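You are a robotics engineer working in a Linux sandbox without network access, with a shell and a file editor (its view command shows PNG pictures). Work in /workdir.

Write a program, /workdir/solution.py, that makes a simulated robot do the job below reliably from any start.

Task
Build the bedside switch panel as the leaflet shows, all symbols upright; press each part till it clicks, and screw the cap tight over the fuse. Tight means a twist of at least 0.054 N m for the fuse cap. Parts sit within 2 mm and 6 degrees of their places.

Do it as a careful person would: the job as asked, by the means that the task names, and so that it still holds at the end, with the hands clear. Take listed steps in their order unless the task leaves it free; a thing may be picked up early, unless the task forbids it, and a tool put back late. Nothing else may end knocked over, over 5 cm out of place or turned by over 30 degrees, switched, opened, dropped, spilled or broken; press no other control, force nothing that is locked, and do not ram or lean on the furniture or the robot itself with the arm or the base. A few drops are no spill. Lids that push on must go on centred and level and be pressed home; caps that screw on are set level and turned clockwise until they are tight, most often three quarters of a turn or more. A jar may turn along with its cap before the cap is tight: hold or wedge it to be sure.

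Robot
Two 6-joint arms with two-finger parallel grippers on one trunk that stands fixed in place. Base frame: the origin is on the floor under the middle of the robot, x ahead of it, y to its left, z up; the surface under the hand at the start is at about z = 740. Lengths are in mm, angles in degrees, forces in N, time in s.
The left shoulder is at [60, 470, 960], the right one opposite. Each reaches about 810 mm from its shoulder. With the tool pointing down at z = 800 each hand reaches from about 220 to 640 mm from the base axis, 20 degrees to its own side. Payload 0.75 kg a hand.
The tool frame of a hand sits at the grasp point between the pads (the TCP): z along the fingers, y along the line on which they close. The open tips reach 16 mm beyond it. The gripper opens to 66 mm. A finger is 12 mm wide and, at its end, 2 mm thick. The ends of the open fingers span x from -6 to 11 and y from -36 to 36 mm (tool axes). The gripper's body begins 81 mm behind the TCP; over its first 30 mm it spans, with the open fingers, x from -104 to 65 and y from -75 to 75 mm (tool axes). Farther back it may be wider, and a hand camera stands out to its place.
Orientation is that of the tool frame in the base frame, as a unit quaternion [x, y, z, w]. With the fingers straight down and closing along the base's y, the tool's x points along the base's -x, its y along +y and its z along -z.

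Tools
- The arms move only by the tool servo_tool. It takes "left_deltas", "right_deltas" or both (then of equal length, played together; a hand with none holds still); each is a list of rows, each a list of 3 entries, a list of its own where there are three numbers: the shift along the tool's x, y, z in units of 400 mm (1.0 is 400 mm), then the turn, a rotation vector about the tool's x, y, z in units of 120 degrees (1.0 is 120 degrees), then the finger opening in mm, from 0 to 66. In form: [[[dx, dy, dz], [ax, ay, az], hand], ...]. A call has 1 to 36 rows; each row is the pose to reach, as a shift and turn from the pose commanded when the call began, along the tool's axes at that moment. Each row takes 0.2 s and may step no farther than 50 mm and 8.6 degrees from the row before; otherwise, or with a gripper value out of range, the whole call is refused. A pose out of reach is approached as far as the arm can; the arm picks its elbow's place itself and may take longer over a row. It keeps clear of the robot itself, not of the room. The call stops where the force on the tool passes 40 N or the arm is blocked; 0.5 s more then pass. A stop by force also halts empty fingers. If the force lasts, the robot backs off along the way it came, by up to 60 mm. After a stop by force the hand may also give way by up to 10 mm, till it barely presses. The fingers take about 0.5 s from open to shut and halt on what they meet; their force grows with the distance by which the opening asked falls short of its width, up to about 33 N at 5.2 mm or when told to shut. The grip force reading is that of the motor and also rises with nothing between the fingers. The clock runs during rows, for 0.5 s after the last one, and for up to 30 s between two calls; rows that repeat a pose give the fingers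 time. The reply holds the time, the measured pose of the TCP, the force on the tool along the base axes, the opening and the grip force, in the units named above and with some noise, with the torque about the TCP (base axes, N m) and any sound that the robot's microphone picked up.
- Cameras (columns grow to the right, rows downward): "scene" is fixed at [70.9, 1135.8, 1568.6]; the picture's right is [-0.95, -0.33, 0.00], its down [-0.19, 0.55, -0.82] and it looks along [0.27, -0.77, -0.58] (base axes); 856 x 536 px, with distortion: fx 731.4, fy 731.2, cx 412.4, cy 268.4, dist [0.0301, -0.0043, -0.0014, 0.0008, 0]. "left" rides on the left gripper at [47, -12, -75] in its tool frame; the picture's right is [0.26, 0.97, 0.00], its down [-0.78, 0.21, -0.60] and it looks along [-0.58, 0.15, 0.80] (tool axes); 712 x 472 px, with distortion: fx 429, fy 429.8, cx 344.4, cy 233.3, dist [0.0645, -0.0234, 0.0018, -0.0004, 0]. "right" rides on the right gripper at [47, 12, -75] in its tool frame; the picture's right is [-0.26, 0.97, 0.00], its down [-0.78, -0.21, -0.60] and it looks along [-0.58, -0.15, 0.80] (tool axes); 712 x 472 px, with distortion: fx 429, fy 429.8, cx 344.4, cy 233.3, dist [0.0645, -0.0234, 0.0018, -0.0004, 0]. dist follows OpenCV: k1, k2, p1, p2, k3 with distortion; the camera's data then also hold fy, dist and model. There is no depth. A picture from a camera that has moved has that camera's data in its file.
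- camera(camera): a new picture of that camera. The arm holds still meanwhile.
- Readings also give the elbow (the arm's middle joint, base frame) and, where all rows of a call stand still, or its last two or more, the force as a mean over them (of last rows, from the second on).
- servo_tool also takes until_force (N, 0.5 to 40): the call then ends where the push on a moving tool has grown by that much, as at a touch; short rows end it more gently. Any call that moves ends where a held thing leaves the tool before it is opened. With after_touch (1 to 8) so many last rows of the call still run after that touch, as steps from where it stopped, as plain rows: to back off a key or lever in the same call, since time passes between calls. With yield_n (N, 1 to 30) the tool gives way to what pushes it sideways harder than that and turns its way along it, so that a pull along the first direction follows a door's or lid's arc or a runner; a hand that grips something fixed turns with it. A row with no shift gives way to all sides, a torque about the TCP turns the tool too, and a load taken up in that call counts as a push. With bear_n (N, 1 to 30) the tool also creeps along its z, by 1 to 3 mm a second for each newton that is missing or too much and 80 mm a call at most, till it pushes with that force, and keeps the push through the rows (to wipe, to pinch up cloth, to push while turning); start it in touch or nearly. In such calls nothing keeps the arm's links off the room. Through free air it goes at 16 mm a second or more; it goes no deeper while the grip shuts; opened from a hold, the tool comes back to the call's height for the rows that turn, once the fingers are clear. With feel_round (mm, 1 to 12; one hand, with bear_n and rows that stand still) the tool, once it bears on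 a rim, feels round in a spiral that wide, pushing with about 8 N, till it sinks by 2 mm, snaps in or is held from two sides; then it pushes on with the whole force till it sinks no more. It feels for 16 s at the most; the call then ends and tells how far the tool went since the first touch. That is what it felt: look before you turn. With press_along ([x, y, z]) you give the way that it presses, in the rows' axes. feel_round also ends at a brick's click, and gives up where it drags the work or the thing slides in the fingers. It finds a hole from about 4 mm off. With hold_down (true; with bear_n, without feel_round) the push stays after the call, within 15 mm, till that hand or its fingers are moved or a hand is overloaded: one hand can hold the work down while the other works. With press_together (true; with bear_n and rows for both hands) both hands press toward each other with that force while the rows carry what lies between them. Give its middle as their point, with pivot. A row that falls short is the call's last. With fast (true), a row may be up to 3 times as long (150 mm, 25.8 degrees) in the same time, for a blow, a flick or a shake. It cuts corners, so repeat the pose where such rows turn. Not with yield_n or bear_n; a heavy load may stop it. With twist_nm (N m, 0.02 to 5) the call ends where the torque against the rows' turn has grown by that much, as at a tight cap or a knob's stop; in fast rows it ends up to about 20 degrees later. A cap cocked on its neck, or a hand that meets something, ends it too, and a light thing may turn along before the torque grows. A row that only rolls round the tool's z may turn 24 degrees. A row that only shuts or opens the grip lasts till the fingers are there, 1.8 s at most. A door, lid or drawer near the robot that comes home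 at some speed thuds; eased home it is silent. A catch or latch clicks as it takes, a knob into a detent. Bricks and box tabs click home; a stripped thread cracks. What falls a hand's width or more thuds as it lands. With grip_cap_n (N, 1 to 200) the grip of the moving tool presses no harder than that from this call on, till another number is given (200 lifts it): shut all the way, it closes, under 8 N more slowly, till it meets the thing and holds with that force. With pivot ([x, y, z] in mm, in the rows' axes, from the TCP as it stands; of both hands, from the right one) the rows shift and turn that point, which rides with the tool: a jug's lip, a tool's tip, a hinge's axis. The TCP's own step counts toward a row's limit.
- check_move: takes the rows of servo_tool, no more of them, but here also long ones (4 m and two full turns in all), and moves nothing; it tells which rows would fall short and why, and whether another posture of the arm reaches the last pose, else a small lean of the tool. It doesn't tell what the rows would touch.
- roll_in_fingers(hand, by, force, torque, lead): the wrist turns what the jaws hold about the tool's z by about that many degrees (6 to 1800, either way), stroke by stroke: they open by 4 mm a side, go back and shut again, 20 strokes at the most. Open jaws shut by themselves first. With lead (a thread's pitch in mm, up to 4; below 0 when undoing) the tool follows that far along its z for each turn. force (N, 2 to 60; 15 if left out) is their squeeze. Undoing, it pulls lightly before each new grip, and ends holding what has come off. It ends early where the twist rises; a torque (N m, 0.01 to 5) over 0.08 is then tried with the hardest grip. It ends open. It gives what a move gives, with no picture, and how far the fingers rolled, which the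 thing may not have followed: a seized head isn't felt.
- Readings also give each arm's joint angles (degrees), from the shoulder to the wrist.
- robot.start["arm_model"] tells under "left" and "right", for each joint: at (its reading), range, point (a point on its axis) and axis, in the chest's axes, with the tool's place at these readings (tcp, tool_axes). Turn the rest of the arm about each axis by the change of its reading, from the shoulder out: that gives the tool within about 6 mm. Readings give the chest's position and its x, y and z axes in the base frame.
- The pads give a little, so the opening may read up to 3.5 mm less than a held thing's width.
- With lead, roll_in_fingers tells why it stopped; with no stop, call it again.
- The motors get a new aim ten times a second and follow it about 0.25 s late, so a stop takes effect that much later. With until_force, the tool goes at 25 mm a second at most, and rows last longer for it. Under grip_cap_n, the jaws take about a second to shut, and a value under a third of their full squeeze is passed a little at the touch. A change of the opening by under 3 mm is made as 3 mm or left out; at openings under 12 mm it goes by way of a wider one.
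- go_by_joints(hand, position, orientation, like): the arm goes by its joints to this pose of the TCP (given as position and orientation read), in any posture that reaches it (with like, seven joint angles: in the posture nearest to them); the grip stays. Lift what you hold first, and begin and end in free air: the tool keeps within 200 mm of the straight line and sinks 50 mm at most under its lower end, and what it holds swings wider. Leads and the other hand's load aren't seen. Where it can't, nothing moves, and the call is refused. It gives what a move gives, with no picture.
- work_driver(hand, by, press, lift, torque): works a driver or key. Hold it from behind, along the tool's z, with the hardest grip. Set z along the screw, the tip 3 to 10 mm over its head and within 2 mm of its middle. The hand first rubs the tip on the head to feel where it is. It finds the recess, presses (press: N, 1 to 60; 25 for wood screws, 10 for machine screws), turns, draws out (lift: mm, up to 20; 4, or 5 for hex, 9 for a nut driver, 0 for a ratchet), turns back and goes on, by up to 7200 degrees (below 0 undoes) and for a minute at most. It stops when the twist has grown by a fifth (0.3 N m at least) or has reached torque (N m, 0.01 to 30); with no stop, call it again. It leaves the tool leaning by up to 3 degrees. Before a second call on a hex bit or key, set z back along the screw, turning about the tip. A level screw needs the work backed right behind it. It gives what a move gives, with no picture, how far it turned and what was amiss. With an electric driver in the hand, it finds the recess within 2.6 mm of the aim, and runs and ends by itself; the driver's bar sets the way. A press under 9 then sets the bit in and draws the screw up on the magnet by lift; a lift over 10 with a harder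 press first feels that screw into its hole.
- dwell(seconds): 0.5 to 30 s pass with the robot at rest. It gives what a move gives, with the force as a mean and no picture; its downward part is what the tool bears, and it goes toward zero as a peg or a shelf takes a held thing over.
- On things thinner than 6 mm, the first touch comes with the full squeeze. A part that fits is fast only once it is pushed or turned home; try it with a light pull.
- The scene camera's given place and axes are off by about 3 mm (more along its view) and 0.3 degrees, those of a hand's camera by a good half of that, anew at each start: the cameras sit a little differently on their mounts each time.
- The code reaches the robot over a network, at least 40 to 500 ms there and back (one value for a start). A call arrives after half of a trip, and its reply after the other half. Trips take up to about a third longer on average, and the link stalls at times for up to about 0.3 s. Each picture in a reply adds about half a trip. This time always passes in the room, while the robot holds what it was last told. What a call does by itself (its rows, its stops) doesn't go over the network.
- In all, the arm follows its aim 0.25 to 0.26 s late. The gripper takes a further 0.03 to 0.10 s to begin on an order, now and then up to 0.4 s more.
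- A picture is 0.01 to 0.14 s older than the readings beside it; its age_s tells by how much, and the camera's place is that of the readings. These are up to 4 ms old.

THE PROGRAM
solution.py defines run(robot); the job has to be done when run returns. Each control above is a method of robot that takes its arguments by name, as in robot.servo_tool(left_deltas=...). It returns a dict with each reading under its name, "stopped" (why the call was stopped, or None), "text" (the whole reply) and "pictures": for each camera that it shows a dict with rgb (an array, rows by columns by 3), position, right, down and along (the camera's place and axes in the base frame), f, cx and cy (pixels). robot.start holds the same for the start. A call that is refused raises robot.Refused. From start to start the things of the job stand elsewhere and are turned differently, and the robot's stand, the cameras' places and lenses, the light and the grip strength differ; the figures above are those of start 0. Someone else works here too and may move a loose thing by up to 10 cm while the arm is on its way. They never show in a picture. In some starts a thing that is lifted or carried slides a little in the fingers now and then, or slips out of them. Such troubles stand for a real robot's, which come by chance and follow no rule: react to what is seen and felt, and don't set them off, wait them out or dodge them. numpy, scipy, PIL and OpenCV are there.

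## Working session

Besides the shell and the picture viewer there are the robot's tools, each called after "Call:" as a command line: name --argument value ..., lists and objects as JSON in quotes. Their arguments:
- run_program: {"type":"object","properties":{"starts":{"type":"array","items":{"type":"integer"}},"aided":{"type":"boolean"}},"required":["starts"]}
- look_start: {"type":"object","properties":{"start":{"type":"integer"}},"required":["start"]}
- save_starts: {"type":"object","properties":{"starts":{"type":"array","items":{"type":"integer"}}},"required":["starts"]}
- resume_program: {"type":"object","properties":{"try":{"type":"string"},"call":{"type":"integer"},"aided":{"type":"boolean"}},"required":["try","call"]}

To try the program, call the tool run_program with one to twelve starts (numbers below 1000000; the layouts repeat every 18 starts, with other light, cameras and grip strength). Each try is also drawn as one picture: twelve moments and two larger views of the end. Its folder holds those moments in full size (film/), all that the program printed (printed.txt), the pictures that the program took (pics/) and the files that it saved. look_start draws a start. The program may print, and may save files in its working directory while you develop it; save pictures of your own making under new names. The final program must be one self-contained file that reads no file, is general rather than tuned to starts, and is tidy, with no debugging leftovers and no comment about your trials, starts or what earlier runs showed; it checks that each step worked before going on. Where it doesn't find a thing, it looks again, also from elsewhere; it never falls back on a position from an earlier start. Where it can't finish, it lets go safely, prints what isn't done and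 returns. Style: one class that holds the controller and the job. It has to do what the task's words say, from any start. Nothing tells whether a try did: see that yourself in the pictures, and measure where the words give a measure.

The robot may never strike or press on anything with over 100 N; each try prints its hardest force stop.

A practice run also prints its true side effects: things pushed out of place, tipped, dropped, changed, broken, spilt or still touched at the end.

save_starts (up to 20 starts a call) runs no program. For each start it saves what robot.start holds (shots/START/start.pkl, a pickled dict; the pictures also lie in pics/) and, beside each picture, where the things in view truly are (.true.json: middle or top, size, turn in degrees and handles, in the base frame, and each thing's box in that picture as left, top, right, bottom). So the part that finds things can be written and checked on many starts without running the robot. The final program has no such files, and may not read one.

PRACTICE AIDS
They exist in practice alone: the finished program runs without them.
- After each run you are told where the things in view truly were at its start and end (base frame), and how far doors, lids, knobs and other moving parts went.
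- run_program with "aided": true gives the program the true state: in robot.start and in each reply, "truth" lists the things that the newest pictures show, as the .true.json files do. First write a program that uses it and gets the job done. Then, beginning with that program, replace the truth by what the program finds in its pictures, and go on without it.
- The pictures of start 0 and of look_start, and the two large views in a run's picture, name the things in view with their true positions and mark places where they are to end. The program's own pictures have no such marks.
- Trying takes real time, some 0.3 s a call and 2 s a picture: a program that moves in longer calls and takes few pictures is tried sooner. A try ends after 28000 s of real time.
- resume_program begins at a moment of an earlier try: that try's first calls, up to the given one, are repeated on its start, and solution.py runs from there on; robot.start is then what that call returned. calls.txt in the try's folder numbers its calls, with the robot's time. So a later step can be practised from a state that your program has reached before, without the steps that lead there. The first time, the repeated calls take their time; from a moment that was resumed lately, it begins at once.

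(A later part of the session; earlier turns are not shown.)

```bash
cd /workdir; cat src/c_optics.py src/d_0init.py src/d_motion.py
```

```text
# ---------------------------------------------------------------- pictures

FINGER = [np.array([(-7, 0.8, 16), (8, 0.8, 16), (-7, 3, 16), (8, 3, 16), (-21, 4, -55), (21, 5, -42), (-21, 20, -55),
                    (21, 26, -42)]),
          np.array([(18.5 + x, y, z - 53.5) for x, z in circle(10.7) for y in (6, 36)])]
# Against the mat: log of red over green, of blue over green, range of log brightness, share that glare may wash out.
TONES = {'mat': (0, 0, -0.7, 0.4, 0), 'dark': (0.16, 0.14, -0.7, 0, 0), 'sooty': (0.16, 0.14, -1.5, 0, 0),
         'black': (0.17, 0.12, -1.8, -0.4, 0), 'slate': (0.13, 0.16, -0.1, 0.4, 0), 'grey': (0.16, 0.14, 0.15, 0.55, 0),
         'steel': (0.17, 0.08, 0, 0.7, 0), 'white': (0.21, 0.05, 0.45, 1.5, 0.7), 'cream': (0.22, 0.02, 0, 1.5, 0.7),
         'gold': (0.48, -0.54, -0.6, 0.2, 0.2),
         'wood': (0.45, -0.29, -0.2, 0.5, 0.2), 'brown': (0.64, -0.27, -1, 0, 0.2), 'red': (1.5, 0, -0.6, 0.4, 0.7),
         'yellow': (0.37, -1.45, 0, 0.8, 0.7), 'green': (-0.78, -0.47, -0.5, 0.2, 0.6), 'blue': (-0.55, 0.62, -0.3, 0.5, 0.6)}
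# How far a fit may shift and turn a shape, along and about x, y and z.
FLAT, NEAR, HELD, FREE = np.array([[20, 20, 0.01, 0.01, 0.01, 20], [4, 4, 2, 0.3, 0.3, 2], [2, 2, 2, 5, 5, 5], [20] * 6])


def project(picture, camera, points):
    image = apply(inv(camera), points) @ picture.lens.T
    return image[..., :2] / np.maximum(image[..., 2:], 1)


def sample(image, pixels):
    pixels = np.float32(np.clip(pixels, -99, 9999))
    return np.float32(cv2.remap(image, pixels[..., 0], pixels[..., 1], cv2.INTER_LINEAR))


def shows(picture, pixels):
    return sample(picture.mask, pixels[None])[0] > 0.9


def blur(image, sigma):
    return cv2.GaussianBlur(image, (0, 0), sigma)


def given_camera(shot):
    pose = shift(*shot['position'])
    pose[:3, :3] = Rotation.from_matrix(np.transpose([shot['right'], shot['down'], shot['along']])).as_matrix()
    return pose


def tones(rgb):
    """Hue and brightness of each pixel against those of the green mat near it."""
    red, green, blue = np.moveaxis(np.log(blur(rgb, 0.8) + 6), -1, 0)
    tone = np.dstack([red - green, blue - green, (red + green + blue) / 3])
    few = tone[4::8, 4::8]
    greenish = (abs(few[..., 0] + few[..., 1] + 0.32) < 0.13) & (abs(few[..., 0] - few[..., 1] + 0.07) < 0.25)
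    usual = np.median(np.vstack([few[greenish & (few[..., 2] > 3.7)], [(-0.19, -0.12, 4.65)] * 20]), 0)
    weight = np.float32(likeness(few - usual, 'mat'))[..., None]
    near = (blur((few - usual) * weight, 10) / (blur(weight, 10)[..., None] + 0.05))
    return np.float32(tone - usual - cv2.resize(near, tone.shape[1::-1]))


def likeness(tone, colour, shade=0.0):
    """From 0 to 1: how well tones suit a colour; shade allows for darker faces."""
    red, blue, low, high, wash = TONES[colour]
    gap, fade = tone[..., :2] - np.float32([red, blue]), np.float32([0.17 - red, 0.1 - blue])
    if wash:
        gap = (gap - np.clip(gap @ fade / (fade @ fade), 0, wash)[..., None] * fade) / (1 + wash)
    excess = tone[..., 2] - np.clip(tone[..., 2], low - shade, high)
    return np.exp(-200 * (gap[..., 0] ** 2 + gap[..., 1] ** 2) - 35 * excess ** 2)


def square(point, reach):
    return point[0] - reach, point[0] + reach, point[1] - reach, point[1] + reach


# ---------------------------------------------------------------- the work area

AREA = (255, 690, -620, 600)
MAP_X, MAP_Y = np.arange(100, 900, 2.5), np.arange(-800, 800, 2.5)
SURVEY = [(340, 0), (570, 10), (590, 180), (340, 130), (340, 260), (590, 350), (340, 390), (340, 520), (580, 510)]
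PANEL_VIEWS = [(270, -70, -10), (200, -20, 10), (200, 25, -25), (240, 70, -10)]  # distance, turn, lean
FINGER_POINTS = np.array([(x, y, z) for z, xs, ys in ((16, (-6, 0.5, 7), (0, 3)), (6, (-8, 1, 11), (0, 6)),
                                                      (-6, (-11, 2, 15), (0, 9)), (-22, (-14, 2, 19), (0, 14)))
                          for x in xs for y in ys], float)
BODY_POINTS = np.array([(x, y, -81) for x in (-104, -70, -36, 0, 33, 65) for y in (-75, -38, 0, 38, 75)]
                       + [(x, y, -45) for x in (-20, 35) for y in (-56, -30, 30, 56)], float)


def cells(points):
    """Indices of points in a map of the work area."""
    return tuple(np.clip(np.round((points[..., k] - axis[0]) / 2.5).astype(int), 0, len(axis) - 1)
                 for k, axis in enumerate((MAP_X, MAP_Y)))


def stamp(things):
    """Map of the heights of these things."""
    heights = np.zeros((len(MAP_X), len(MAP_Y)), np.float32)
    solids = [apply(thing.pose, solid) for thing in things for _, solid in thing.shape.solids]
    for corners in sorted(solids, key=lambda corners: corners[:, 2].max()):
        cv2.fillConvexPoly(heights, cv2.convexHull(np.int32(cells(corners)[::-1]).T.copy()), corners[:, 2].max() - TABLE)
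    return heights


def spread(heights, reach):
    size = 2 * round(reach / 2.5) + 1
    return cv2.dilate(heights, cv2.getStructuringElement(cv2.MORPH_ELLIPSE, (size, size)))


def lowest(poses, points, heights):
    """How far the lowest of some points that ride on each pose stays above a map."""
    places = apply(poses, points)
    return (places[..., 2] - TABLE - heights[cells(places)]).min(-1)


def finger_points(opening):
    points = FINGER_POINTS + opening / 2 * Y
    return np.vstack([points, points * [1, -1, 1]])


def foot_points(shape):
    """Points all over the box round a shape."""
    return np.array(list(product(*(np.linspace(low, high, int((high - low) / 20) + 2)
                                   for low, high in zip(shape.corners.min(0), shape.corners.max(0))))))


class Setback(Exception):
    """A step that didn't work out."""


class PanelBuilder:
    """Controller and job."""

    def __init__(self, robot):
        self.robot, self.clicked, self.random = robot, False, np.random.default_rng(0)
        self.arms = {hand: Record(errors=np.zeros(16), opening=66.0, held=None, parked=False) for hand in SIDE}
        self.note(robot.start)
        for hand, arm in self.arms.items():
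            arm.mount = inv(arm.read) @ given_camera(robot.start['pictures'][hand])
            self.lose_aim(hand)
        self.panel, self.block = new_thing('base'), new_thing('block')
        self.parts = [new_thing(kind, seat) for kind, seat in LEAFLET]
        self.things = [self.panel, self.block, *self.parts]
        self.clutter = stamp([]) + 80  # how high unknown things may stand
        self.mat = stamp([]) > 0  # where things may be put down
        self.lane = stamp([]) > 0  # what has to stay free for the base to pass
        self.sightings = []  # of big parts, on which the arms are calibrated
        self.moored = False  # whether the base has come to where it is worked on
        self.setbacks = 0  # in the present step; the more there were, the more its plans vary
        self.blocked = None  # a part for which no grip was free
        self.seen = None  # the panel's pose as the working arm last saw it, that arm's errors included
        self.berth = None  # where the panel is to go, till it is there

    def part(self, kind):
        return next(thing for thing in self.things if thing.kind == kind)

    # ------------------------------------------------------------ moving

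    def note(self, reply):
        """Takes in the readings of a reply."""
        self.reply = reply
        for sound in re.findall('snap|click|pop', ' '.join(re.findall('heard: .*', reply['text']))):
            self.clicked = sound != 'pop'
        for hand, arm in self.arms.items():
            pose = shift(*reply[hand + '_position'])
            pose[:3, :3] = Rotation.from_quat(reply[hand + '_orientation']).as_matrix()
            arm.read, arm.q = pose, inverse(hand, pose)
            arm.width, arm.force = reply[hand + '_gripper_width'], np.array(reply[hand + '_contact_force'])
            arm.twist = -pose[:3, 2] @ reply[hand + '_wrist_torque']
            if arm.held:
                arm.held.pose = self.tool(hand) @ inv(arm.grip)

    @staticmethod
    def other(hand):
        return 'left' if hand == 'right' else 'right'

    def tool(self, hand):
        arm = self.arms[hand]
        return true_tool(hand, arm.errors, arm.q)

    def angles(self, hand, pose):
        return read_angles(hand, self.arms[hand].errors, pose)

    def send(self, hand, aims, opening=None, **options):
        """Plays aims (poses as the robot reads them) in rows that it accepts. False if it was stopped."""
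        arm = self.arms[hand]
        arm.opening = arm.opening if opening is None else float(opening)
        poses = []
        for last, aim in zip([arm.aim] + aims, aims):
            poses += list(line(last, aim, 48, 8.3))
        while poses:
            now, poses = poses[:36], poses[36:]
            steps = to_vector(inv(arm.aim) @ np.array(now))
            rows = [[(step[:3] / 400).tolist(), (step[3:] / 120).tolist(), arm.opening] for step in steps]
            self.note(self.robot.servo_tool(**{hand + '_deltas': rows}, **options))
            arm.aim = now[-1]
            halted = self.reply['stopped'] or 'out of reach' in self.reply['text']
            if halted:
                self.lose_aim(hand)
            if arm.held and arm.width < 0.6 * arm.hold - 0.5:
                arm.held.fallen, arm.held.checked, arm.held = True, False, None
                raise Setback('it slipped out of the fingers')
            if halted:
                return False
        return True

    def lose_aim(self, hand):
        """After a stop the robot's aim is about where the arm stands; the next moves will tell better."""
        arm = self.arms[hand]
        arm.aim, arm.doubt = arm.read, 1.0

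    def follow(self, hand, path, opening=None, push=None, **options):
        """Moves through joint angles, leading each joint by its lag and by what it takes to push with some force."""
        arm = self.arms[hand]
        aims, before, q, way = [], arm.q, arm.q, 0
        for goal, force in zip(path, np.broadcast_to(0 if push is None else push, (len(path), 3))):
            sag, band = joint_lag(goal)
            way = np.clip(way + (goal - q) / 0.12, -1, 1)
            aims.append(forward(hand, goal + sag + band * way + JOINT_GIVE * (levers(hand, goal) @ force)))
            q = goal
        if not self.send(hand, aims, opening, **options):
            return False
        if push is not None:
            arm.doubt = 1.0
        elif abs(arm.force[2]) < 12:
            aim = inverse(hand, arm.aim)
            gap = arm.q - (np.clip(before, aim - sag - band, aim - sag + band) if len(path) == 1 else q)
            arm.aim = forward(hand, aim + (arm.doubt if abs(gap).max() < 1 else 0.9) * gap)
            arm.doubt = max(0.3, arm.doubt * 0.65)
        return True

    def wiggle(self, hand, pose, down, across):
        """Pushes down at a pose while a sideways force goes round twice and dies away."""
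        angles, sizes = np.arange(16) * np.pi / 4, across * np.interp(range(16), (0, 2, 10, 15), (0, 1, 1, 0))
        forces = np.c_[sizes * np.cos(angles), sizes * np.sin(angles), np.full(16, -down)]
        return self.follow(hand, [self.angles(hand, pose)] * 16, push=forces)

    def slide(self, hand, pose, opening=None, step=25, **options):
        """Moves the tool straight to a true pose."""
        path = self.angles(hand, line(self.tool(hand), pose, step))
        if np.isnan(path).any():
            raise Setback('that is out of reach')
        return self.follow(hand, path, opening, **options)

    def travel(self, hand, pose, opening=None, parking=False):
        """Takes the tool to a true pose, over all that stands between, and no higher than need be."""
        arm, start = self.arms[hand], self.tool(hand)
        if not parking and not self.arms[self.other(hand)].parked:
            self.park(self.other(hand))
        arm.parked, heights, opening = parking, self.terrain(arm.held).wide, None if arm.held else opening
        points = [BODY_POINTS, finger_points(arm.width), finger_points(arm.opening if opening is None else opening)]
        points = np.vstack(points + ([apply(inv(arm.grip), foot_points(arm.held.shape))] if arm.held else []))
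        mid = between(start, pose, 0.5)[:3, 3]
        inward = tool_at(shoulder(hand) + 400 * unit((mid - shoulder(hand)) * [1, 1, 0]) - 60 * Z, 180)
        for via, level in product(([], [inward]), TABLE + np.arange(0, 200, 15)):
            stops = [shift(z=max(0, level - end[2, 3])) @ end for end in [start, *via, pose]]
            way = np.vstack([self.sweep(hand, *pair) for pair in zip(stops, stops[1:])])
            if (self.room(hand, way) > -4).all() and lowest(way, points, heights).min() > 4:
                break
        else:
            raise Setback('there is no free way')
        path = [line(start, stops[0], 20), way, line(stops[-1], pose, 15)]
        path = [leg for leg, last in zip(path, (start, None, stops[-1])) if last is None or apart(last, leg[-1])[0] > 1]
        if not self.follow(hand, self.angles(hand, np.vstack(path)), opening):
            raise Setback('the arm was stopped on its way')

    def sweep(self, hand, start, goal):
        """Poses from one to another with all joints turning evenly and the height changing evenly."""
        ends, errors = self.angles(hand, np.array([start, goal])), self.arms[hand].errors
        if np.isnan(ends).any():
            return goal[None] * np.nan
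        way = forward(hand, np.linspace(*ends, 21))
        distance, angle = apart(way[:-1], way[1:])
        count = int(20 * max(distance.max() / 36, angle.max() / 7.6)) + 2
        way = true_tool(hand, errors, np.linspace(*ends, count))
        way[:, 2, 3] = np.linspace(start[2, 3], goal[2, 3], count)
        return way[1:]

    def park(self, hand):
        """Takes a hand out of the way of the other."""
        self.travel(hand, tool_at([330, SIDE[hand] * 520, 980], 180), 66, parking=True)

    def settle(self, hand, pose, within=1.0, tries=4, **options):
        """Slides to a pose and corrects till the fingertips are that near it."""
        for _ in range(tries):
            if not self.slide(hand, pose, **options):
                return False
            miss = (self.tool(hand) - pose) @ [0, 0, TIP, 1]
            if norm(miss[:3] * [1, 1, 0.7]) < within:
                break
        return True

    def fingers(self, hand, opening, **options):
        """Sets the fingers and waits for them."""
        self.send(hand, [self.arms[hand].aim] * 3, opening, **options)
        return self.arms[hand].width
```

```bash
cd /workdir; cat src/e_look.py src/f_fit.py src/g_calibrate.py src/h_search.py
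```

```text
    # ------------------------------------------------------------ pictures

    def camera(self, picture):
        """True pose of the camera that took a picture."""
        if picture.hand not in self.arms:
            return picture.given
        arm = self.arms[picture.hand]
        return true_tool(picture.hand, arm.errors, picture.q) @ arm.mount @ from_vector(arm.errors[10:])

    def snap(self, hand):
        return self.develop(hand, self.robot.camera(camera=hand)['pictures'][hand])

    def develop(self, hand, shot):
        """A picture freed of distortion, with a mask of what the fingers leave to be seen."""
        lens = np.array([[shot['f'], 0, shot['cx']], [0, shot['fy'], shot['cy']], [0, 0, 1]])
        rgb = cv2.undistort(np.float32(shot['rgb']) + 1, lens, np.array(shot['dist']))
        tone = np.float16(tones(rgb))
        picture = Record(hand=hand, lens=lens, rgb=np.uint8(blur(rgb, 0.6) * 0.996), tone=tone, given=given_camera(shot))
        packed = cache(lambda colour: cv2.dilate(np.uint8(255 * likeness(np.float32(tone), colour)), np.ones((3, 3))))
        picture.likes = lambda colour: packed(colour) / np.float32(255)
        picture.mask = cv2.erode(np.float32(rgb[..., 0] > 0.99), np.ones((9, 9)), borderValue=0)
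        if hand in self.arms:
            arm = self.arms[hand]
            picture.q = inverse(hand, picture.given @ inv(arm.mount))
            for solid, side in product(FINGER, (-1, 1)):
                corners = project(picture, arm.mount @ from_vector(arm.errors[10:]),
                                  (solid + arm.width / 2 * Y) * [1, side, 1])
                cv2.fillConvexPoly(picture.mask, cv2.convexHull(np.int32(corners)), 0)
            if not arm.held:
                picture.mask = cv2.erode(picture.mask, np.ones((21, 21)))
        return picture

    def look(self, hand, point, distance, bearing=None, lean=-10):
        """A picture of a point from about this distance, bearing and lean; None if the arm can't take one."""
        arm = self.arms[hand]
        bearings, leans = (grid.ravel() for grid in np.meshgrid(np.arange(0, 360, 15), np.arange(-30, 31, 10)))
        sight = apply(arm.mount, np.array([0, -0.25, 0.97]) * distance)[0]
        poses = tool_at(point, bearings, leans) @ shift(*(TIP * Z - sight))
        cost = self.effort(hand, poses, 66, self.terrain(), 20) + abs(leans - lean) / 30
        cost += abs(self.angles(hand, poses) - arm.q).sum(-1) / 300 if bearing is None \
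            else abs(wrap(bearings - bearing)) / 40
        if not np.isfinite(cost).any():
            return None
        self.travel(hand, poses[np.nanargmin(cost)], 66)
        picture = self.snap(hand)
        if arm.held:
            picture.mask *= 1 - self.covered(picture, [arm.held])
        return picture

    def survey(self, hand, skew=0):
        """Pictures of a hand's half of the table."""
        side = SIDE[hand]
        pictures = [self.look(hand, [x, side * y, TABLE], 340, 180 + side * (skew - (470 - y) / 12)) for x, y in SURVEY]
        return [picture for picture in pictures if picture]

    def views(self, hand, point, distance, turns):
        """Pictures of a point from several sides, given as turns from the way that the arm comes, and leans."""
        way = shoulder(hand) - point
        pictures = [self.look(hand, point, distance, np.degrees(np.arctan2(way[1], way[0])) + angle, lean)
                    for angle, lean in turns]
        return [picture for picture in pictures if picture]

    # ------------------------------------------------------------ fitting shapes to edges

    def seen_edges(self, picture, camera, thing, pose, others=()):
        """Indices of the edge points of a thing that nothing known hides from the camera."""
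        shape = thing.shape
        ways = unit((inv(pose) @ camera)[:3, 3] - shape.points)
        facing = np.einsum('nfk,nk->nf', shape.faces, ways) > 0.03
        rounded = (shape.faces[:, 0] * shape.faces[:, 1]).sum(-1) > 0.6
        index = np.nonzero((~rounded | (facing[:, 0] != facing[:, 1]))
                           & shows(picture, project(picture, camera, apply(pose, shape.points))))[0]
        for planes, place in [(shape.planes, pose)] + [(other.shape.planes, other.pose) for other in others]:
            move = inv(place) @ pose
            hits = cast(planes, apply(move, shape.points[index]), ways[index] @ move[:3, :3].T, 0.15)
            index = index[np.isinf(hits).all(1)]
        return index

    def match_edges(self, picture, camera, shape, pose, index, reach):
        """For edge points: how a small move of the thing shifts each across its edge, how far off the picture has
        that edge (pixels), and how distinct it is there."""
        points = apply(pose, shape.points[index])
        at = project(picture, camera, points)
        along = unit(project(picture, camera, points + 0.1 * shape.along[index] @ pose[:3, :3].T) - at)
        across = along @ [[0, 1], [-1, 0]]
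        rates = np.stack([((project(picture, camera, points + 0.01 * axis) - at) * across).sum(-1) / 0.01
                          for axis in (X, Y, Z)], -1)
        rates = np.c_[rates, np.radians(np.cross(points - pose[:3, 3], rates))]
        steps = np.arange(-int(2.5 * reach) - 3, int(2.5 * reach) + 3.1, 0.5)
        profile = sum(sample(picture.rgb, at[:, None] + steps[:, None] * across[:, None] + k * along[:, None])
                      for k in (-2, 0, 2)) / 3
        slope = norm(profile[:, 2:] - profile[:, :-2], axis=-1)
        low, peak, high, steps = slope[:, :-2], slope[:, 1:-1], slope[:, 2:], steps[2:-2]
        merit = (peak > low) * (peak >= high) * peak / (peak + 8) * np.exp(-0.3 * (steps / reach) ** 2)
        best = np.arange(len(at)), merit.argmax(1)
        low, peak, high = low[best], peak[best], high[best]
        offset = steps[best[1]] + np.clip(0.25 * (low - high) / np.minimum(low - 2 * peak + high, -1e-6), -1, 1)
        return rates, offset, (merit[best] > 0) * peak ** 2 / (peak ** 2 + 36)

    def fit(self, thing, pictures, freedom=FLAT, pose=None, others=(), reach=5.0):
        """Shifts and turns a thing's shape onto its edges in pictures. freedom: the spread allowed along and about
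        x, y and z. Gives the pose, the share of edges met, their number and the fit's stiffness."""
        pose = start = thing.pose if pose is None else pose
        cameras, stiff = [self.camera(picture) for picture in pictures], np.diag(1 / np.square(freedom))
        for count, reach in enumerate(np.geomspace(reach, 1, 9)):
            if count in (0, 5):
                seen = [self.seen_edges(p, c, thing, pose, others) for p, c in zip(pictures, cameras)]
            parts = [self.match_edges(p, c, thing.shape, pose, index, reach)
                     for p, c, index in zip(pictures, cameras, seen) if len(index)]
            if not parts:
                return Record(pose=start, share=0.0, count=0, stiff=stiff)
            rates, offset, weight = (np.concatenate(part) for part in zip(*parts))
            gone = np.r_[pose[:3, 3] - start[:3, 3], to_vector(pose @ inv(start))[3:]]
            step = np.zeros(6)
            for _ in range(4):
                pull = rates.T * weight / (1 + ((offset - rates @ step) / (0.6 * reach)) ** 2) / (2 * reach ** 2)
                step = np.linalg.solve(pull @ rates + stiff, pull @ offset - stiff @ gone)
            pose = shift(*pose[:3, 3]) @ from_vector(step) @ shift(*-pose[:3, 3]) @ pose
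        return Record(pose=pose, share=(weight * (abs(offset) < 1.2)).mean(), count=len(weight), stiff=pull @ rates)

    # ------------------------------------------------------------ calibration

    def sight(self, picture, thing, pose):
        """How a big part lies before a camera, if its edges show that well."""
        fit = self.fit(thing, [picture], FREE, pose, reach=7)
        fit = self.fit(thing, [picture], FREE, fit.pose, reach=2.5)
        if fit.share < 0.5 or fit.count < 0.2 * len(thing.shape.points):
            return []
        spread = 4 * inv(fit.stiff + 1e-3 * np.eye(6)) + np.diag([0.3] * 3 + [0.07] * 3) ** 2
        return [Record(hand=picture.hand, q=picture.q, thing=thing, seen=inv(self.camera(picture)) @ fit.pose,
                       weight=inv(np.linalg.cholesky(spread)))]

    def calibrate(self, sightings):
        """Sets the arms' errors and the big parts' places so that the sightings agree. Gives each one's misfit."""
        things = list({id(sighting.thing): sighting.thing for sighting in sightings}.values())

        def misfits(values):
            for arm, errors in zip(self.arms.values(), values[:32].reshape(2, 16)):
                arm.errors = errors * ERROR_SPREAD
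            for thing, (x, y, yaw) in zip(things, values[32:].reshape(-1, 3)):
                thing.pose = shift(x, y, TABLE) @ turn('z', yaw)
            seen = np.array([self.camera(s) @ s.seen for s in sightings])
            held = np.array([s.thing.pose for s in sightings])
            gaps = np.c_[(seen - held)[:, :3, 3], to_vector(seen @ inv(held))[:, 3:]]
            gaps = np.einsum('nij,nj->ni', [s.weight for s in sightings], gaps)
            sizes = norm(gaps, axis=1, keepdims=True) + 1e-6
            return np.r_[(gaps * np.sqrt(np.log1p((sizes / limit) ** 2)) * limit / sizes).ravel(), values[:32]]

        values = np.concatenate([arm.errors / ERROR_SPREAD for arm in self.arms.values()]
                                + [[*thing.pose[:2, 3], heading(thing.pose)] for thing in things])
        for limit in (30, 4):
            values = least_squares(misfits, values, method='lm', ftol=1e-3).x
        return norm(misfits(values)[:-32].reshape(-1, 6), axis=1)

    def calibrate_by(self, pictures, things, rough=False):
        """Calibrates on the big parts in these pictures; rough if the cameras may still be degrees off.
        Gives the sightings that agree and their share."""
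        sightings = []
        for picture, thing in product(pictures, things):
            if len(self.seen_edges(picture, self.camera(picture), thing, thing.pose)) > 0.2 * len(thing.shape.points):
                poses = [thing.pose]
                if rough:
                    yaws = heading(thing.pose) + np.arange(-9, 10, 3)
                    poses = [pose for _, pose in self.search(thing, [picture], square(centre(thing), 50), yaws=yaws)]
                sightings += self.sight(picture, thing, poses[0]) if poses else []
        if not sightings:
            raise Setback('the big parts are not to be seen')
        misfits = self.calibrate(sightings + self.sightings)
        good = [sighting for sighting, misfit in zip(sightings, misfits) if misfit < 4]
        return good, len(good) / len(sightings)

    def keep(self, sightings):
        """Keeps sightings for later calibrations, each tied to its part as that lies now."""
        places = {id(sighting.thing): Record(pose=sighting.thing.pose) for sighting in sightings}
        for sighting in sightings:
            sighting.thing = places[id(sighting.thing)]
        self.sightings += sightings

    # ------------------------------------------------------------ finding things by their colours

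    def flatten(self, picture, image, xs, ys, height):
        """An image that belongs to a picture, as it falls on a level grid."""
        grid = np.array([[0, xs[1] - xs[0], xs[0]], [ys[1] - ys[0], 0, ys[0]], [0, 0, TABLE + height], [0, 0, 1]])
        return cv2.warpPerspective(image, picture.lens @ inv(self.camera(picture))[:3] @ grid, (len(ys), len(xs)),
                                   flags=cv2.INTER_LINEAR | cv2.WARP_INVERSE_MAP)

    def covered(self, picture, things):
        """Mask of the pixels that these things cover."""
        mask, camera = np.zeros_like(picture.mask), self.camera(picture)
        for thing in things:
            corners = apply(thing.pose, thing.shape.corners)
            if apply(inv(camera), corners)[:, 2].min() > 10:
                cv2.fillConvexPoly(mask, cv2.convexHull(np.int32(project(picture, camera, corners))), 1)
        return mask

    def search(self, thing, pictures, region, others=(), odd=False, yaws=None):
        """Likely poses of a part in a region (x from, x to, y from, y to) as (score, pose), best first."""
        kind, shape = thing.kind, thing.shape
        step = np.clip(shape.radius / 10, 1.2, 4)
        half = int((shape.radius + 10) / step)
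        span = np.arange(-half, half + 1) * step
        xs, ys = (np.arange(low + span[0], high - span[0], step) for low, high in (region[:2], region[2:]))
        pictures = [p for p in pictures if self.flatten(p, p.mask, xs[::4], ys[::4], 0).any()]
        masks = [p.mask * (1 - self.covered(p, [o for o in others if o.kind not in FLOORS])) for p in pictures]
        floors = [self.covered(p, [o for o in others if o.kind in FLOORS]) for p in pictures]

        @cache
        def layer(colour, height):
            total, seen = np.full((2, len(xs), len(ys)), 0.01, np.float32) * np.float32([0.3, 1])[:, None, None]
            for picture, mask, floor in zip(pictures, masks, floors):
                likes = picture.likes(colour)
                if colour == 'mat' and floor.any():
                    likes = np.maximum(likes, floor * np.max([picture.likes(c) for c in ('gold', 'wood', 'slate')], 0))
                total += self.flatten(picture, mask * likes, xs, ys, height)
                seen += self.flatten(picture, mask, xs, ys, height)
            return total / seen

        def share(group, angle):
            spin = cv2.getRotationMatrix2D((half, half), float(angle), 1)
            return sum(cv2.filter2D(image, -1, cv2.warpAffine(np.float32(spots), spin, spots.shape))
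                       for spots, image in group)[half:-half, half:-half]

        found = []
        for rest, lift in product(rests(thing, odd), (0, 10) if kind in ROUND or odd and kind in MODULES else (0,)):
            heights, solids = top_view(shape, rest, span, span)
            colours, levels = np.array([colour for colour, _ in shape.solids])[solids], np.round(heights / 5) * 5 + lift
            ring = abs(ndimage.distance_transform_edt(heights < 0) * step - 6) < 3.5
            groups = [[(ring / ring.sum(), np.maximum(layer('mat', lift), layer('mat', levels.max())))]]
            for colour in set(colours[heights > 0]):
                own = (colours == colour) & (heights > 0)
                spots = [own & (levels == level) for level in set(levels[own])]
                spots = [spot for spot in spots if spot.sum() > 0.15 * own.sum()]
                groups.append([(spot / np.sum(spots), layer(colour, levels[spot][0])) for spot in spots])
            angles = np.arange(0, 360, 4 if shape.radius > 50 else 10) if yaws is None else yaws
            angles = angles[:1] if kind in ROUND and rest[2, 2] > 0.99 else angles
            scores = np.array([np.prod([share(group, angle) + 0.15 for group in groups], 0) for angle in angles])
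            best = scores.max(0) ** (1 / len(groups)) - 0.15
            for i, j in zip(*np.nonzero((best > 0.33) & (best == ndimage.maximum_filter(best, half)))):
                place = shift(xs[half + i], ys[half + j], TABLE + lift) @ turn('z', angles[scores[:, i, j].argmax()])
                trial = Record(shape=shape, pose=place @ rest)
                borne = not (lift or 0.5 < rest[2, 2] < 0.9) \
                    or any(other.kind in FLOORS and inside(place[:3, 3], other, 8) for other in others)
                if borne and not any(overlap(trial, other) for other in others if other.shape.radius > shape.radius / 2):
                    found.append((best[i, j], trial.pose))
        return sorted(found, key=lambda item: -item[0])

    def others(self, thing, pose=None):
        """The other loose things whose places are known; with a pose, only those near it."""
        return [other for other in self.things if other is not thing and other.pose is not None and not other.fitted
                and (thing is not self.block or other.kind != 'fuse')
                and (pose is None or norm(centre(other) - pose[:3, 3]) < 40 + thing.shape.radius + other.shape.radius)]

    def fit_near(self, thing, pictures, pose):
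        """Fits a lying thing near a pose; a big one, whose parallel edges can mislead, from several beginnings."""
        others = self.others(thing, pose)
        best = self.fit(thing, pictures, FLAT, pose, others, reach=6)
        for x, y, yaw in sorted(product((0, -9, 9), (0, -9, 9), (0, -6, 6)), key=norm)[1:]:
            if best.share > 0.8 or thing.shape.radius < 50 or len(pictures) > 3:
                break
            fit = self.fit(thing, pictures, FLAT, pose @ shift(x, y) @ turn('z', yaw), others, reach=7)
            best = max(best, fit, key=lambda fit: fit.share * min(fit.count, 100))
        return best

    def trials(self, thing, pictures, region, odd=False, slack=0.0):
        """Poses that colours and edges speak for, as (merit, pose), best first; slack lets in poorer ones."""
        trials = []
        for score, pose in self.search(thing, pictures, region, self.others(thing), odd)[:12]:
            if trials and max(merit for merit, _ in trials) > score + 1.7 + slack:
                break
            fit = self.fit_near(thing, pictures, pose)
            if fit.count > 10 and fit.share > 0.45:
                trials.append((score + 2 * fit.share, fit.pose))
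        return sorted(trials, key=lambda trial: -trial[0])

    def find(self, thing, pictures, region, odd=False):
        """Gives a thing its likeliest pose in a region. False if none is good enough."""
        if thing.kind == 'fuse' and not thing.fallen:
            return self.find(self.block, pictures, np.add(region, (-50, 50, -50, 50))) and self.find_fuse(pictures)
        trials = self.trials(thing, pictures, region, odd)
        if not trials:
            return False
        last, thing.pose = thing.pose, trials[0][1]
        if thing.known and last is not None:
            twins = thing.pose @ symmetries(thing)
            probes = [[0, 0], [0 if thing.kind in ROUND else 20, 0], [0, 20], [1, 1]]
            gaps = norm((twins - last) @ probes, axis=1).max(1)
            thing.pose, thing.known = twins[gaps.argmin()], gaps.min() < 8
        else:
            thing.known = False
        return True

    def share_out(self, things, pictures):
        """Finds parts that look alike, each at a place of its own."""
        for thing in things:
            thing.pose, thing.known, thing.checked = None, False, False
        options = {thing.kind: thing for thing in things}
        options = {kind: self.trials(thing, pictures, AREA, thing.fallen, 1)[:7] for kind, thing in options.items()}

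        def merit(choice):
            places = [apply(pose, 15 * Z) for _, pose in choice if pose is not None]
            return sum(value for value, _ in choice) * all(norm(a - b) > 18 for a, b in combinations(places, 2))

        best = max(product(*(options[thing.kind] + [(0, None)] for thing in things)), key=merit)
        for thing, (_, pose) in zip(things, best):
            thing.pose = pose

    def find_fuse(self, pictures):
        """Tells at which end of its block the fuse stands."""
        fuse = self.part('fuse')
        fit = max((self.fit(fuse, pictures, FLAT * [0.03, 0.03, 1, 1, 1, 0.001], self.block.pose @ shift(0, y, 4),
                            [self.block], reach=3) for y in (-44, 44)), key=lambda fit: fit.share * (fit.count > 10))
        if fit.share > 0.22:
            fuse.pose = fit.pose
        return fit.share > 0.22

    def read_face(self, thing, picture):
        """Tells by its marks which part a thing is and which way round it lies. False if they don't show."""
        camera, tone, readings = self.camera(picture), np.float32(picture.tone), []
        alike = next(group for group in (NARROW, WIDE, [thing.kind]) if thing.kind in group)
        flips = symmetries(thing)
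        twins = [part for part in self.parts if part.kind in alike and not part.fitted]
        for twin, pose in product(twins, thing.pose @ flips):
            way, size, places = MARKS[twin.kind]
            places, outward = np.array(places), -1 if thing.kind in ROUND else 1
            disc = prism([*circle(0.45 * size), *circle(0.85 * size)], 0)
            face = prism([*circle(5.5), *circle(7.5)], 0) if thing.kind in ROUND \
                else box(np.linspace(-7, 7, 5), np.linspace(-18, 18, 13), places[:1, 2])
            face, marks = (project(picture, camera, apply(pose, points))
                           for points in (face, np.vstack(places[:, None] + disc)))
            if outward * unit(camera[:3, 3] - pose[:3, 3]) @ pose[:3, 2] > 0.4 and shows(picture, marks).all():
                plain = np.median(sample(tone, face[None])[0, shows(picture, face)], 0)
                stand_out = (sample(tone, marks[None])[0].mean(0) - plain) @ way
                colour = twin.shape.solids[-1][0]
                suits = likeness(np.r_[plain[:2], TONES[colour][3]], colour) > 0.03
                readings.append((stand_out * suits + 1e-6 * (twin is thing), twin, pose))
        if not readings:
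            return False
        value, twin, pose = max(readings, key=lambda reading: reading[0])
        if thing.kind in ROUND:
            thing.pose, thing.known = pose if value > 0.2 else pose @ flips[1], True
        elif value > max(0.05, 2 * max((v for v, t, p in readings if t is twin and p is not pose), default=np.inf)):
            thing.pose, thing.known, thing.checked = twin.pose, twin.known, twin.checked
            twin.pose, twin.known, twin.checked = pose, True, True
        else:
            return False
        return True
```

```bash
cd /workdir; cat src/i_map.py src/j_plan.py src/k_handle.py
```

```text
    # ------------------------------------------------------------ free room and reach

    def carve(self, pictures):
        """Lowers the bound on the height of unknown things wherever a picture sees past it to the table."""
        known = self.others(None)
        for picture in pictures:
            mat = np.maximum(picture.likes('mat') > 0.3, cv2.dilate(self.covered(picture, known), np.ones((9, 9))))
            mat = cv2.morphologyEx(np.float32(mat), cv2.MORPH_CLOSE, np.ones((5, 5))) * picture.mask
            table = cv2.morphologyEx(np.maximum(mat, picture.likes('white') > 0.2), cv2.MORPH_CLOSE, np.ones((15, 15)))
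            self.mat |= self.flatten(picture, mat, MAP_X, MAP_Y, 0) > 0.5
            for height in range(0, 80, 8):
                free = self.flatten(picture, mat, MAP_X, MAP_Y, height) > 0.5
                free |= (self.flatten(picture, table * picture.mask, MAP_X, MAP_Y, height) > 0.5) & (MAP_Y > 250)
                self.clutter[free] = np.minimum(self.clutter[free], height)
        self.clutter[:(self.mat.mean(1) > 0.3).argmax() + 4] = 0  # the table ends where the mat does

    def terrain(self, without=None):
        """Maps of how high things stand: as they are, and spread by a finger's and by a hand's margin."""
        leaflet = np.float32(np.clip(2.5 * (MAP_X - 750), 0, 300))[:, None]
        heights = np.maximum(np.maximum(self.clutter, leaflet), stamp(self.others(without)))
        return Record(heights=heights, near=spread(heights, 5), wide=spread(heights, 20))

    def room(self, hand, poses):
        """By about how many degrees the arm stays within its bounds at these poses; below zero where it can't."""
        q = self.angles(hand, poses)
        room = np.nan_to_num(np.minimum(q - JOINT_RANGE[0], JOINT_RANGE[1] - q).min(-1), nan=-99)
        return np.minimum(room, (body_gap(hand, poses) - 10) / 1.5)

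    def effort(self, hand, poses, openings=None, terrain=None, margin=0.0):
        """How awkward each tool pose is for an arm: inf if it is out of reach or, given a terrain, blocked."""
        lean = np.degrees(np.arccos(np.clip(-poses[..., 2, 2], -1, 1)))
        cost = np.where(lean < 50, (lean / 70) ** 2, np.inf)
        if terrain:
            for opening in np.unique(openings):
                some = np.isfinite(cost) & (openings == opening)
                body = lowest(poses[some], BODY_POINTS, terrain.wide) - margin
                tight, near = (lowest(poses[some], finger_points(opening), heights) - margin
                               for heights in (terrain.heights, terrain.near))
                cost[some] += np.where((body > 6) & (tight > 1), np.exp(-body.clip(0) / 12) + 0.6 * (near < 1), np.inf)
        some = np.isfinite(cost)
        room = np.minimum(self.room(hand, poses[some]), self.room(hand, shift(z=50) @ poses[some]) + 3)
        cost[some] += np.where(room > 2, 1.5 * np.exp(-room.clip(0) / 9), np.inf)
        return cost

    # ------------------------------------------------------------ planning

    def seats(self, thing, panel):
        """The poses in which a part sits right on the panel."""
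        spins = {'cover': (0, 180)}.get(thing.kind, range(0, 360, 15) if thing.kind in ROUND else (0,))
        return panel[..., None, :, :] @ thing.seat @ turn('z', np.array(spins))

    def fitting_efforts(self, thing, ways, panel):
        """The effort of fitting a part, for each hand and grip."""
        poses = self.seats(thing, panel)[..., None, :, :] @ ways.poses[ways.fits]
        efforts = np.full((2, *panel.shape[:-2], len(ways.fits)), np.inf)
        efforts[..., ways.fits] = [2 * self.effort(hand, poses).min(-2) for hand in SIDE]
        return efforts

    def grip_efforts(self, thing, ways, poses, terrain):
        """The effort of taking or leaving a thing at each pose, for each hand and grip."""
        tools = poses[:, None] @ ways.poses
        level = abs(tools[..., 2, 1]) < 0.2
        openings = np.broadcast_to(np.minimum(ways.widths + 15, 66), level.shape)
        efforts = np.full((2, *level.shape), np.inf)
        efforts[:, level] = [1 + self.effort(hand, tools[level], openings[level], terrain) for hand in SIDE]
        return efforts + norm(ways.poses[:, :2, 3], axis=-1) / 40 * (thing.kind in PLATES)

    def poised(self, tools):
        """What speaks for each hand and grip because the hand already hovers over it."""
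        gaps = [apart(self.tool(hand), tools) for hand in SIDE]
        return np.array([0.4 * (distance < 150) * (angle < 25) for distance, angle in gaps])

    def places(self, thing, terrain):
        """Poses in which a thing can be put down on the mat, and what speaks against each."""
        blocked = (terrain.heights > 0) | ~self.mat | self.lane
        gaps = ndimage.distance_transform_edt(~blocked) * 2.5
        spots = np.array(list(product(np.arange(280, 660, 15), np.arange(-590, 600, 15), [TABLE])))
        spots = spots[gaps[cells(spots)] > np.ptp(thing.shape.corners, axis=0)[:2].min() / 2 + 12]
        goal = (self.panel.pose if self.berth is None else self.berth)[:3, 3]
        detour = (norm(spots - centre(thing), axis=1) + 0.5 * norm(spots - goal, axis=1)) / 600
        detour += 0.6 * np.exp(-(gaps[cells(spots)] - thing.shape.radius).clip(0) / 15)
        chosen = []
        for index in np.argsort(detour):
            if len(chosen) < 50 and all(norm(spots[index] - spots[k]) > 14 + len(chosen) for k in chosen):
                chosen.append(index)
        tilts = [0] + {'knob': [-90, 90], 'cap': [-90, 90]}.get(thing.kind, [-86, 86] * (thing.kind in MODULES))
        turns = np.array([turn('z', yaw) @ resting(thing.shape, turn('y', tilt))
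                          for yaw in range(0, 360, 20) for tilt in tilts])
        poses = (shift(*spots[chosen].T)[:, None] @ turns).reshape(-1, 4, 4)
        free = gaps[cells(apply(poses, foot_points(thing.shape)))].min(-1) > 10
        rolls = (abs(poses[:, 2, 2]) < 0.5) * (1.0 if thing.kind in ROUND else 0.1)
        return poses[free], (np.repeat(detour[chosen], len(turns)) + rolls)[free]

    def plan(self, thing, aside=False):
        """The next grip on a part, and where to put it down with it (None: it can be fitted with that grip)."""
        ways, terrain = grips(thing.kind), self.terrain(thing)
        if thing.kind in ROUND:
            thing.pose = thing.pose @ turn('z', np.degrees(np.arctan2(thing.pose[2, 1], thing.pose[2, 0])))
        taking = self.grip_efforts(thing, ways, thing.pose[None], terrain)[:, 0] - self.poised(thing.pose @ ways.poses)
        taking += np.random.default_rng(self.setbacks).uniform(0, 0.4 * self.setbacks, taking.shape)
        holding = self.fitting_efforts(thing, ways, self.panel.pose if self.berth is None else self.berth)
        total, spot = taking + holding, None
        if aside or total.min() > 3.2:
            poses, drawback = self.places(thing, terrain)
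            efforts = np.concatenate([self.grip_efforts(thing, ways, some, terrain)
                                      for some in np.array_split(poses, 12)], 1)
            for _ in range(3):
                onward = efforts + (drawback + (efforts + holding[:, None]).min((0, 2)).clip(max=30))[:, None]
                holding = np.minimum(holding, onward.min(1, initial=np.inf))
            if len(poses) and (aside or (taking + onward.min(1)).min() < total.min()):
                total, spot = taking + onward.min(1), poses[onward.argmin(1)]
        if not np.isfinite(total.min()) or aside and spot is None:
            self.blocked = thing
            raise Setback('there is no way to take it')
        side, way = np.unravel_index(total.argmin(), total.shape)
        return Record(hand=list(SIDE)[side], grip=ways.poses[way], width=ways.widths[way],
                      spot=None if spot is None else spot[side, way])

    def crossings(self, poses, blocked):
        """How many points round the foot of the base lie on the blocked part of a map, at each pose."""
        foot = self.panel.shape.points[self.panel.shape.points[:, 2] < 1] * [1.08, 1.1, 1]
        return blocked[cells(apply(poses, foot))].sum(-1)

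    def berth_efforts(self, berths):
        """The effort of fitting all parts with the base at each of these poses."""
        cost = np.zeros(len(berths))
        for thing in [thing for thing in self.parts if not thing.fitted]:
            ways = grips(thing.kind)
            ways.fits &= thing.kind not in ROUND or abs(ways.poses[:, 1, 1] - 1) < 1e-6
            ways.fits &= norm(ways.poses[:, :2, 3], axis=-1) < 50
            efforts = self.fitting_efforts(thing, ways, berths).min(-1)
            right = int(thing.kind == 'fuse' or thing.pose is not None and thing.pose[1, 3] < 0)
            cost += np.minimum(efforts[right], efforts[1 - right] + (30 if thing.kind in ('fuse', *PLATES) else 2.5))
        return cost

    def choose_berth(self):
        """A place for the base at which both arms reach all seats, with little in the way."""
        turned = wrap(-90 - heading(self.panel.pose)) * np.array([0, 0.5, 1])
        berths = np.array([shift(x, y, TABLE) @ turn('z', heading(self.panel.pose) + angle)
                           for x, y, angle in product(range(350, 460, 15), range(-60, 140, 15), turned)])
        distance, angle = apart(self.panel.pose, berths)
        cost = self.berth_efforts(berths) + distance / 150 + angle / 40
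        fixed = (self.clutter > 8) | ~self.mat | (stamp([t for t in self.others(None) if t.kind in FLOORS]) > 0)
        small = np.array([centre(thing) for thing in self.others(None) if thing.kind in SMALL])
        for index in np.nonzero(np.isfinite(cost))[0]:
            way = np.array([between(self.panel.pose, berths[index], share) for share in np.linspace(0.2, 1, 5)])
            swept = (abs(apply(inv(way), small.reshape(-1, 3))[..., :2]) < (140, 118)).all(-1).any(0)
            cost[index] += 0.7 * (self.crossings(way, fixed).sum() + swept.sum())
        return berths[cost.argmin()]

    # ------------------------------------------------------------ handling

    def observe(self, thing, pictures):
        """Updates a thing's pose from pictures taken near it. False if it isn't there."""
        if thing.kind == 'fuse' and not thing.fallen:
            return self.observe(self.block, pictures) and self.find_fuse(pictures)
        fit = self.fit_near(thing, pictures, thing.pose)
        enough = 0.68 if thing.shape.radius > 50 else 1 if not thing.checked else 0.52 if thing.kind in ROUND else 0.6
        if fit.count > 20 and fit.share > enough:
            thing.pose = fit.pose
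        elif not self.find(thing, pictures, square(centre(thing), 20 + thing.shape.radius / 5), thing.fallen):
            if thing.kind not in MODULES or fit.count <= 20 or fit.share < 0.62:
                return False
            thing.pose = fit.pose  # a module all right, but of another colour
        self.clutter[spread(stamp([thing]), 12) > 0] = 0
        thing.checked = True
        for picture in reversed(pictures):
            if thing.kind not in MARKS or self.read_face(thing, picture):
                break
        return True

    def nearer_hand(self, point):
        return min(SIDE, key=lambda hand: norm(point - shoulder(hand)) + 300 * bool(self.arms[hand].held))

    def inspect(self, thing, hand=None, turns=((-35, -10), (35, -20))):
        """Looks at a thing from near by."""
        pictures = self.views(hand or self.nearer_hand(centre(thing)), centre(thing), 150 + thing.shape.radius, turns)
        return bool(pictures) and self.observe(thing, pictures)

    def relocate(self, thing):
        """Looks for a thing round where it last was, then all over the table."""
        last, thing.pose, thing.checked = thing.pose, None, False
        if last is not None:
            point = np.r_[last[:2, 3], TABLE + 15]
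            pictures = self.views(self.nearer_hand(point), point, 300, ((-45, -15), (0, -25), (45, -15)))
            if self.find(thing, pictures, square(point, 150), thing.fallen) and self.inspect(thing):
                return
        alike = next((group for group in LOOK_ALIKES if thing.kind in group), ())
        for skew in (25, -25):
            pictures = self.survey('left', skew) + self.survey('right', skew)
            if not self.find(thing, pictures, AREA, thing.fallen) and alike:
                self.share_out([part for part in self.parts if part.kind in alike and not part.fitted], pictures)
            if thing.pose is not None and self.inspect(thing):
                return
        thing.pose = None
        raise Setback('it is nowhere to be seen')

    def peer(self, thing, hand, tool):
        """Takes the hand to where it sees what it is about to grip."""
        target = tool[:3, 3] + 12 * tool[:3, 2]
        poses = np.array([shift(*target) @ shift(*-tool[:3, 3]) @ tool @ shift(x=back, z=-away)
                          for away in (72, 90, 110, 135) for back in (12, -5)])
        fine = np.isfinite(self.effort(hand, poses, 66, self.terrain(), 8))
        self.travel(hand, poses[fine.argmax()] if fine.any() else shift(z=55) @ tool, 66)
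        return self.snap(hand)

    def take(self, thing, choose):
        """Grips a thing as a plan has it, after a last look. Gives the plan."""
        plan = choose()
        for _ in range(6):
            hand, tool = plan.hand, thing.pose @ plan.grip
            if not self.observe(thing, [self.peer(thing, hand, tool)]):
                self.relocate(thing)
                plan = choose()
                continue
            if thing.pose is None:
                self.relocate(thing)
            plan = choose()
            if thing.kind in MARKS and not thing.known and (plan.spot is None or thing.kind in ROUND):
                self.inspect(thing, hand, [(angle + self.random.uniform(-15, 15), 15) for angle in (-60, 0, 60)])
                if thing.pose is None:
                    self.relocate(thing)
                plan = choose()
                continue
            distance, angle = apart(tool, thing.pose @ plan.grip)
            if plan.hand == hand and distance < 25 and angle < 32:
                break
        else:
            raise Setback('it could not be made out')
        arm, tool = self.arms[hand], thing.pose @ plan.grip
        self.settle(hand, shift(z=14) @ tool @ shift(z=-14), 1.2, 2, opening=min(plan.width + 15, 66))
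        if self.settle(hand, tool, 1.0, 3, step=6) and abs(self.fingers(hand, 0) - plan.width + 1) < 3.5:
            arm.held, arm.hold, arm.grip = thing, arm.width, inv(thing.pose) @ self.tool(hand)
            arm.grip = arm.grip @ shift(y=(inv(arm.grip) @ plan.grip)[1, 3])
            return plan
        self.release(hand, plan.width + 15)
        thing.checked = False
        raise Setback('the fingers missed it')

    def release(self, hand, opening=None, lift=45):
        """Opens the fingers and lifts the hand."""
        arm = self.arms[hand]
        arm.held = None
        self.fingers(hand, min(66, arm.width + 12 if opening is None else opening))
        self.slide(hand, shift(z=lift) @ self.tool(hand), step=15)

    def check_hold(self, hand):
        """Looks how the held part sits in the fingers. Gives the picture."""
        arm, picture = self.arms[hand], self.snap(hand)
        thing, tool = arm.held, self.tool(hand)
        fit = self.fit(thing, [picture], HELD, reach=7)
        if fit.share < 0.6:
            slips = [shift(x=x, z=z + 12) @ turn('y', angle) @ shift(z=-12)
                     for x, z, angle in product((-4, 0, 4), (0, 4), (-24, -12, 0, 12, 24))]
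            fit = max([fit] + [self.fit(thing, [picture], HELD, tool @ slip @ inv(arm.grip)) for slip in slips],
                      key=lambda fit: fit.share)
        if fit.share > 0.45 and fit.count > 20:
            thing.pose, arm.grip = fit.pose, inv(fit.pose) @ tool
        return picture

    def put(self, hand, pose):
        """Sets the held part down at a pose on the table."""
        arm = self.arms[hand]
        thing = arm.held
        self.travel(hand, shift(z=22) @ pose @ arm.grip)
        self.check_hold(hand)
        tool = pose @ arm.grip
        tool[2, 3] += max(0, 0.5 - lowest(tool, finger_points(arm.width), stamp([])))
        self.settle(hand, shift(z=6) @ tool, 1.5, 2, step=10)
        self.slide(hand, tool, step=3)
        thing.pose = shift(*(self.tool(hand) - tool)[:2, 3]) @ pose
        self.release(hand)

    def put_away(self, hand):
        """Sets the held part down wherever that can be done with the grip that it has."""
        arm = self.arms[hand]
        terrain = self.terrain(arm.held)
        poses, drawback = self.places(arm.held, terrain)
        ways = Record(poses=arm.grip[None], widths=np.array([arm.width]))
        cost = self.grip_efforts(arm.held, ways, poses, terrain)[list(SIDE).index(hand), :, 0] + drawback
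        if not np.isfinite(cost).any():
            raise Setback('there is no place for it')
        self.put(hand, poses[cost.argmin()])

    def set_aside(self, thing):
        plan = self.take(thing, lambda: self.plan(thing, aside=True))
        self.put(plan.hand, plan.spot)

    def make_room(self, thing):
        """Looks more closely round a part for which no grip is free, and if need be sets a neighbour aside."""
        pictures = self.views(self.nearer_hand(centre(thing)), centre(thing), 220, ((-60, -10), (0, 10), (60, -10)))
        if not pictures or not self.observe(thing, pictures):
            self.relocate(thing)
        self.carve(pictures)
        try:
            self.plan(thing)
        except Setback:
            near = [other for other in self.others(thing, thing.pose) if other.kind in SMALL]
            if near:
                self.set_aside(min(near, key=lambda other: norm(centre(other) - centre(thing))))
        self.blocked = None

    def plan_drag(self):
        """The grip on a wall of the base from which a straight pull, which lets it swing, ends nearest to its berth."""
        ways, terrain = grips('base'), self.terrain(self.panel)
        points = ways.poses[:, :3, 3] * [1, 1, 0]
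        way = [np.tile(self.panel.pose, (len(points), 1, 1))]
        pull = (apply(self.berth, points) - apply(self.panel.pose, points)) / 24
        for _ in range(24):
            lever = np.einsum('nij,nj->ni', way[-1][:, :3, :3], points)
            swing = np.degrees(np.cross(lever, pull)[:, 2] / (BASE_SWING ** 2 + norm(lever, axis=1) ** 2))
            way.append(shift(*pull.T) @ way[-1] @ shift(*points.T) @ turn('z', swing) @ shift(*-points.T))
        way = np.array(way)
        tools = way @ ways.poses
        cost = apart(way[-1], self.berth)[1] / 5 + 0.1 * self.crossings(way[::4], terrain.heights > 0).sum(0)
        cost = cost + [self.effort(hand, tools[::12], 19, terrain).sum(0) for hand in SIDE] - self.poised(tools[0])
        side, index = np.unravel_index(cost.argmin(), cost.shape)
        if not np.isfinite(cost.min()):
            raise Setback('no hand reaches the base')
        return Record(hand=list(SIDE)[side], grip=ways.poses[index], width=4, spot=way[1:, index])

    def clear_lane(self):
        """Sets aside the small parts that the base would run into."""
        for _ in self.parts:
            way = self.plan_drag().spot
            way = [Record(shape=self.panel.shape, pose=pose) for pose in (*way[::2], *line(way[-1], self.berth, 15, 5))]
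            self.lane |= spread(stamp(way), 12) > 0
            blocking = [thing for thing in self.others(self.panel)
                        if thing.kind in SMALL and self.lane[stamp([thing]) > 0].any()]
            if not blocking:
                break
            self.set_aside(max(blocking, key=lambda thing: abs(centre(thing)[1])))

    def bring_base(self):
        """Pulls the base to where both hands can work on it."""
        if self.panel.pose is None:
            self.relocate(self.panel)
        if self.berth is None:
            self.berth = self.choose_berth()
        for _ in range(5):
            self.clear_lane()
            plan = self.take(self.panel, self.plan_drag)
            hand, grip = plan.hand, self.arms[plan.hand].grip
            self.follow(hand, self.angles(hand, plan.spot @ grip))
            self.settle(hand, plan.spot[-1] @ grip, 3, 2)
            self.panel.pose, self.panel.checked = plan.spot[-1], False
            self.release(hand)
            if not self.inspect(self.panel, hand):
                self.relocate(self.panel)
            distance, angle = apart(self.panel.pose, self.berth)
            efforts = self.berth_efforts(np.array([self.panel.pose, self.berth]))
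            if distance < 25 and angle < 15 and efforts[0] < efforts[1] + 1.5:
                break
        else:
            raise Setback('it does not come to its place')
        pictures = [picture for hand in (hand, self.other(hand)) for distance, angle, lean in PANEL_VIEWS
                    for picture in self.views(hand, centre(self.panel), distance, [(angle, lean)])]
        good, share = self.calibrate_by(pictures, [self.panel])
        if share < 0.6:
            raise Setback('the pictures of it do not agree')
        self.keep(good)
        self.berth, self.moored, self.lane[:] = None, True, False
```

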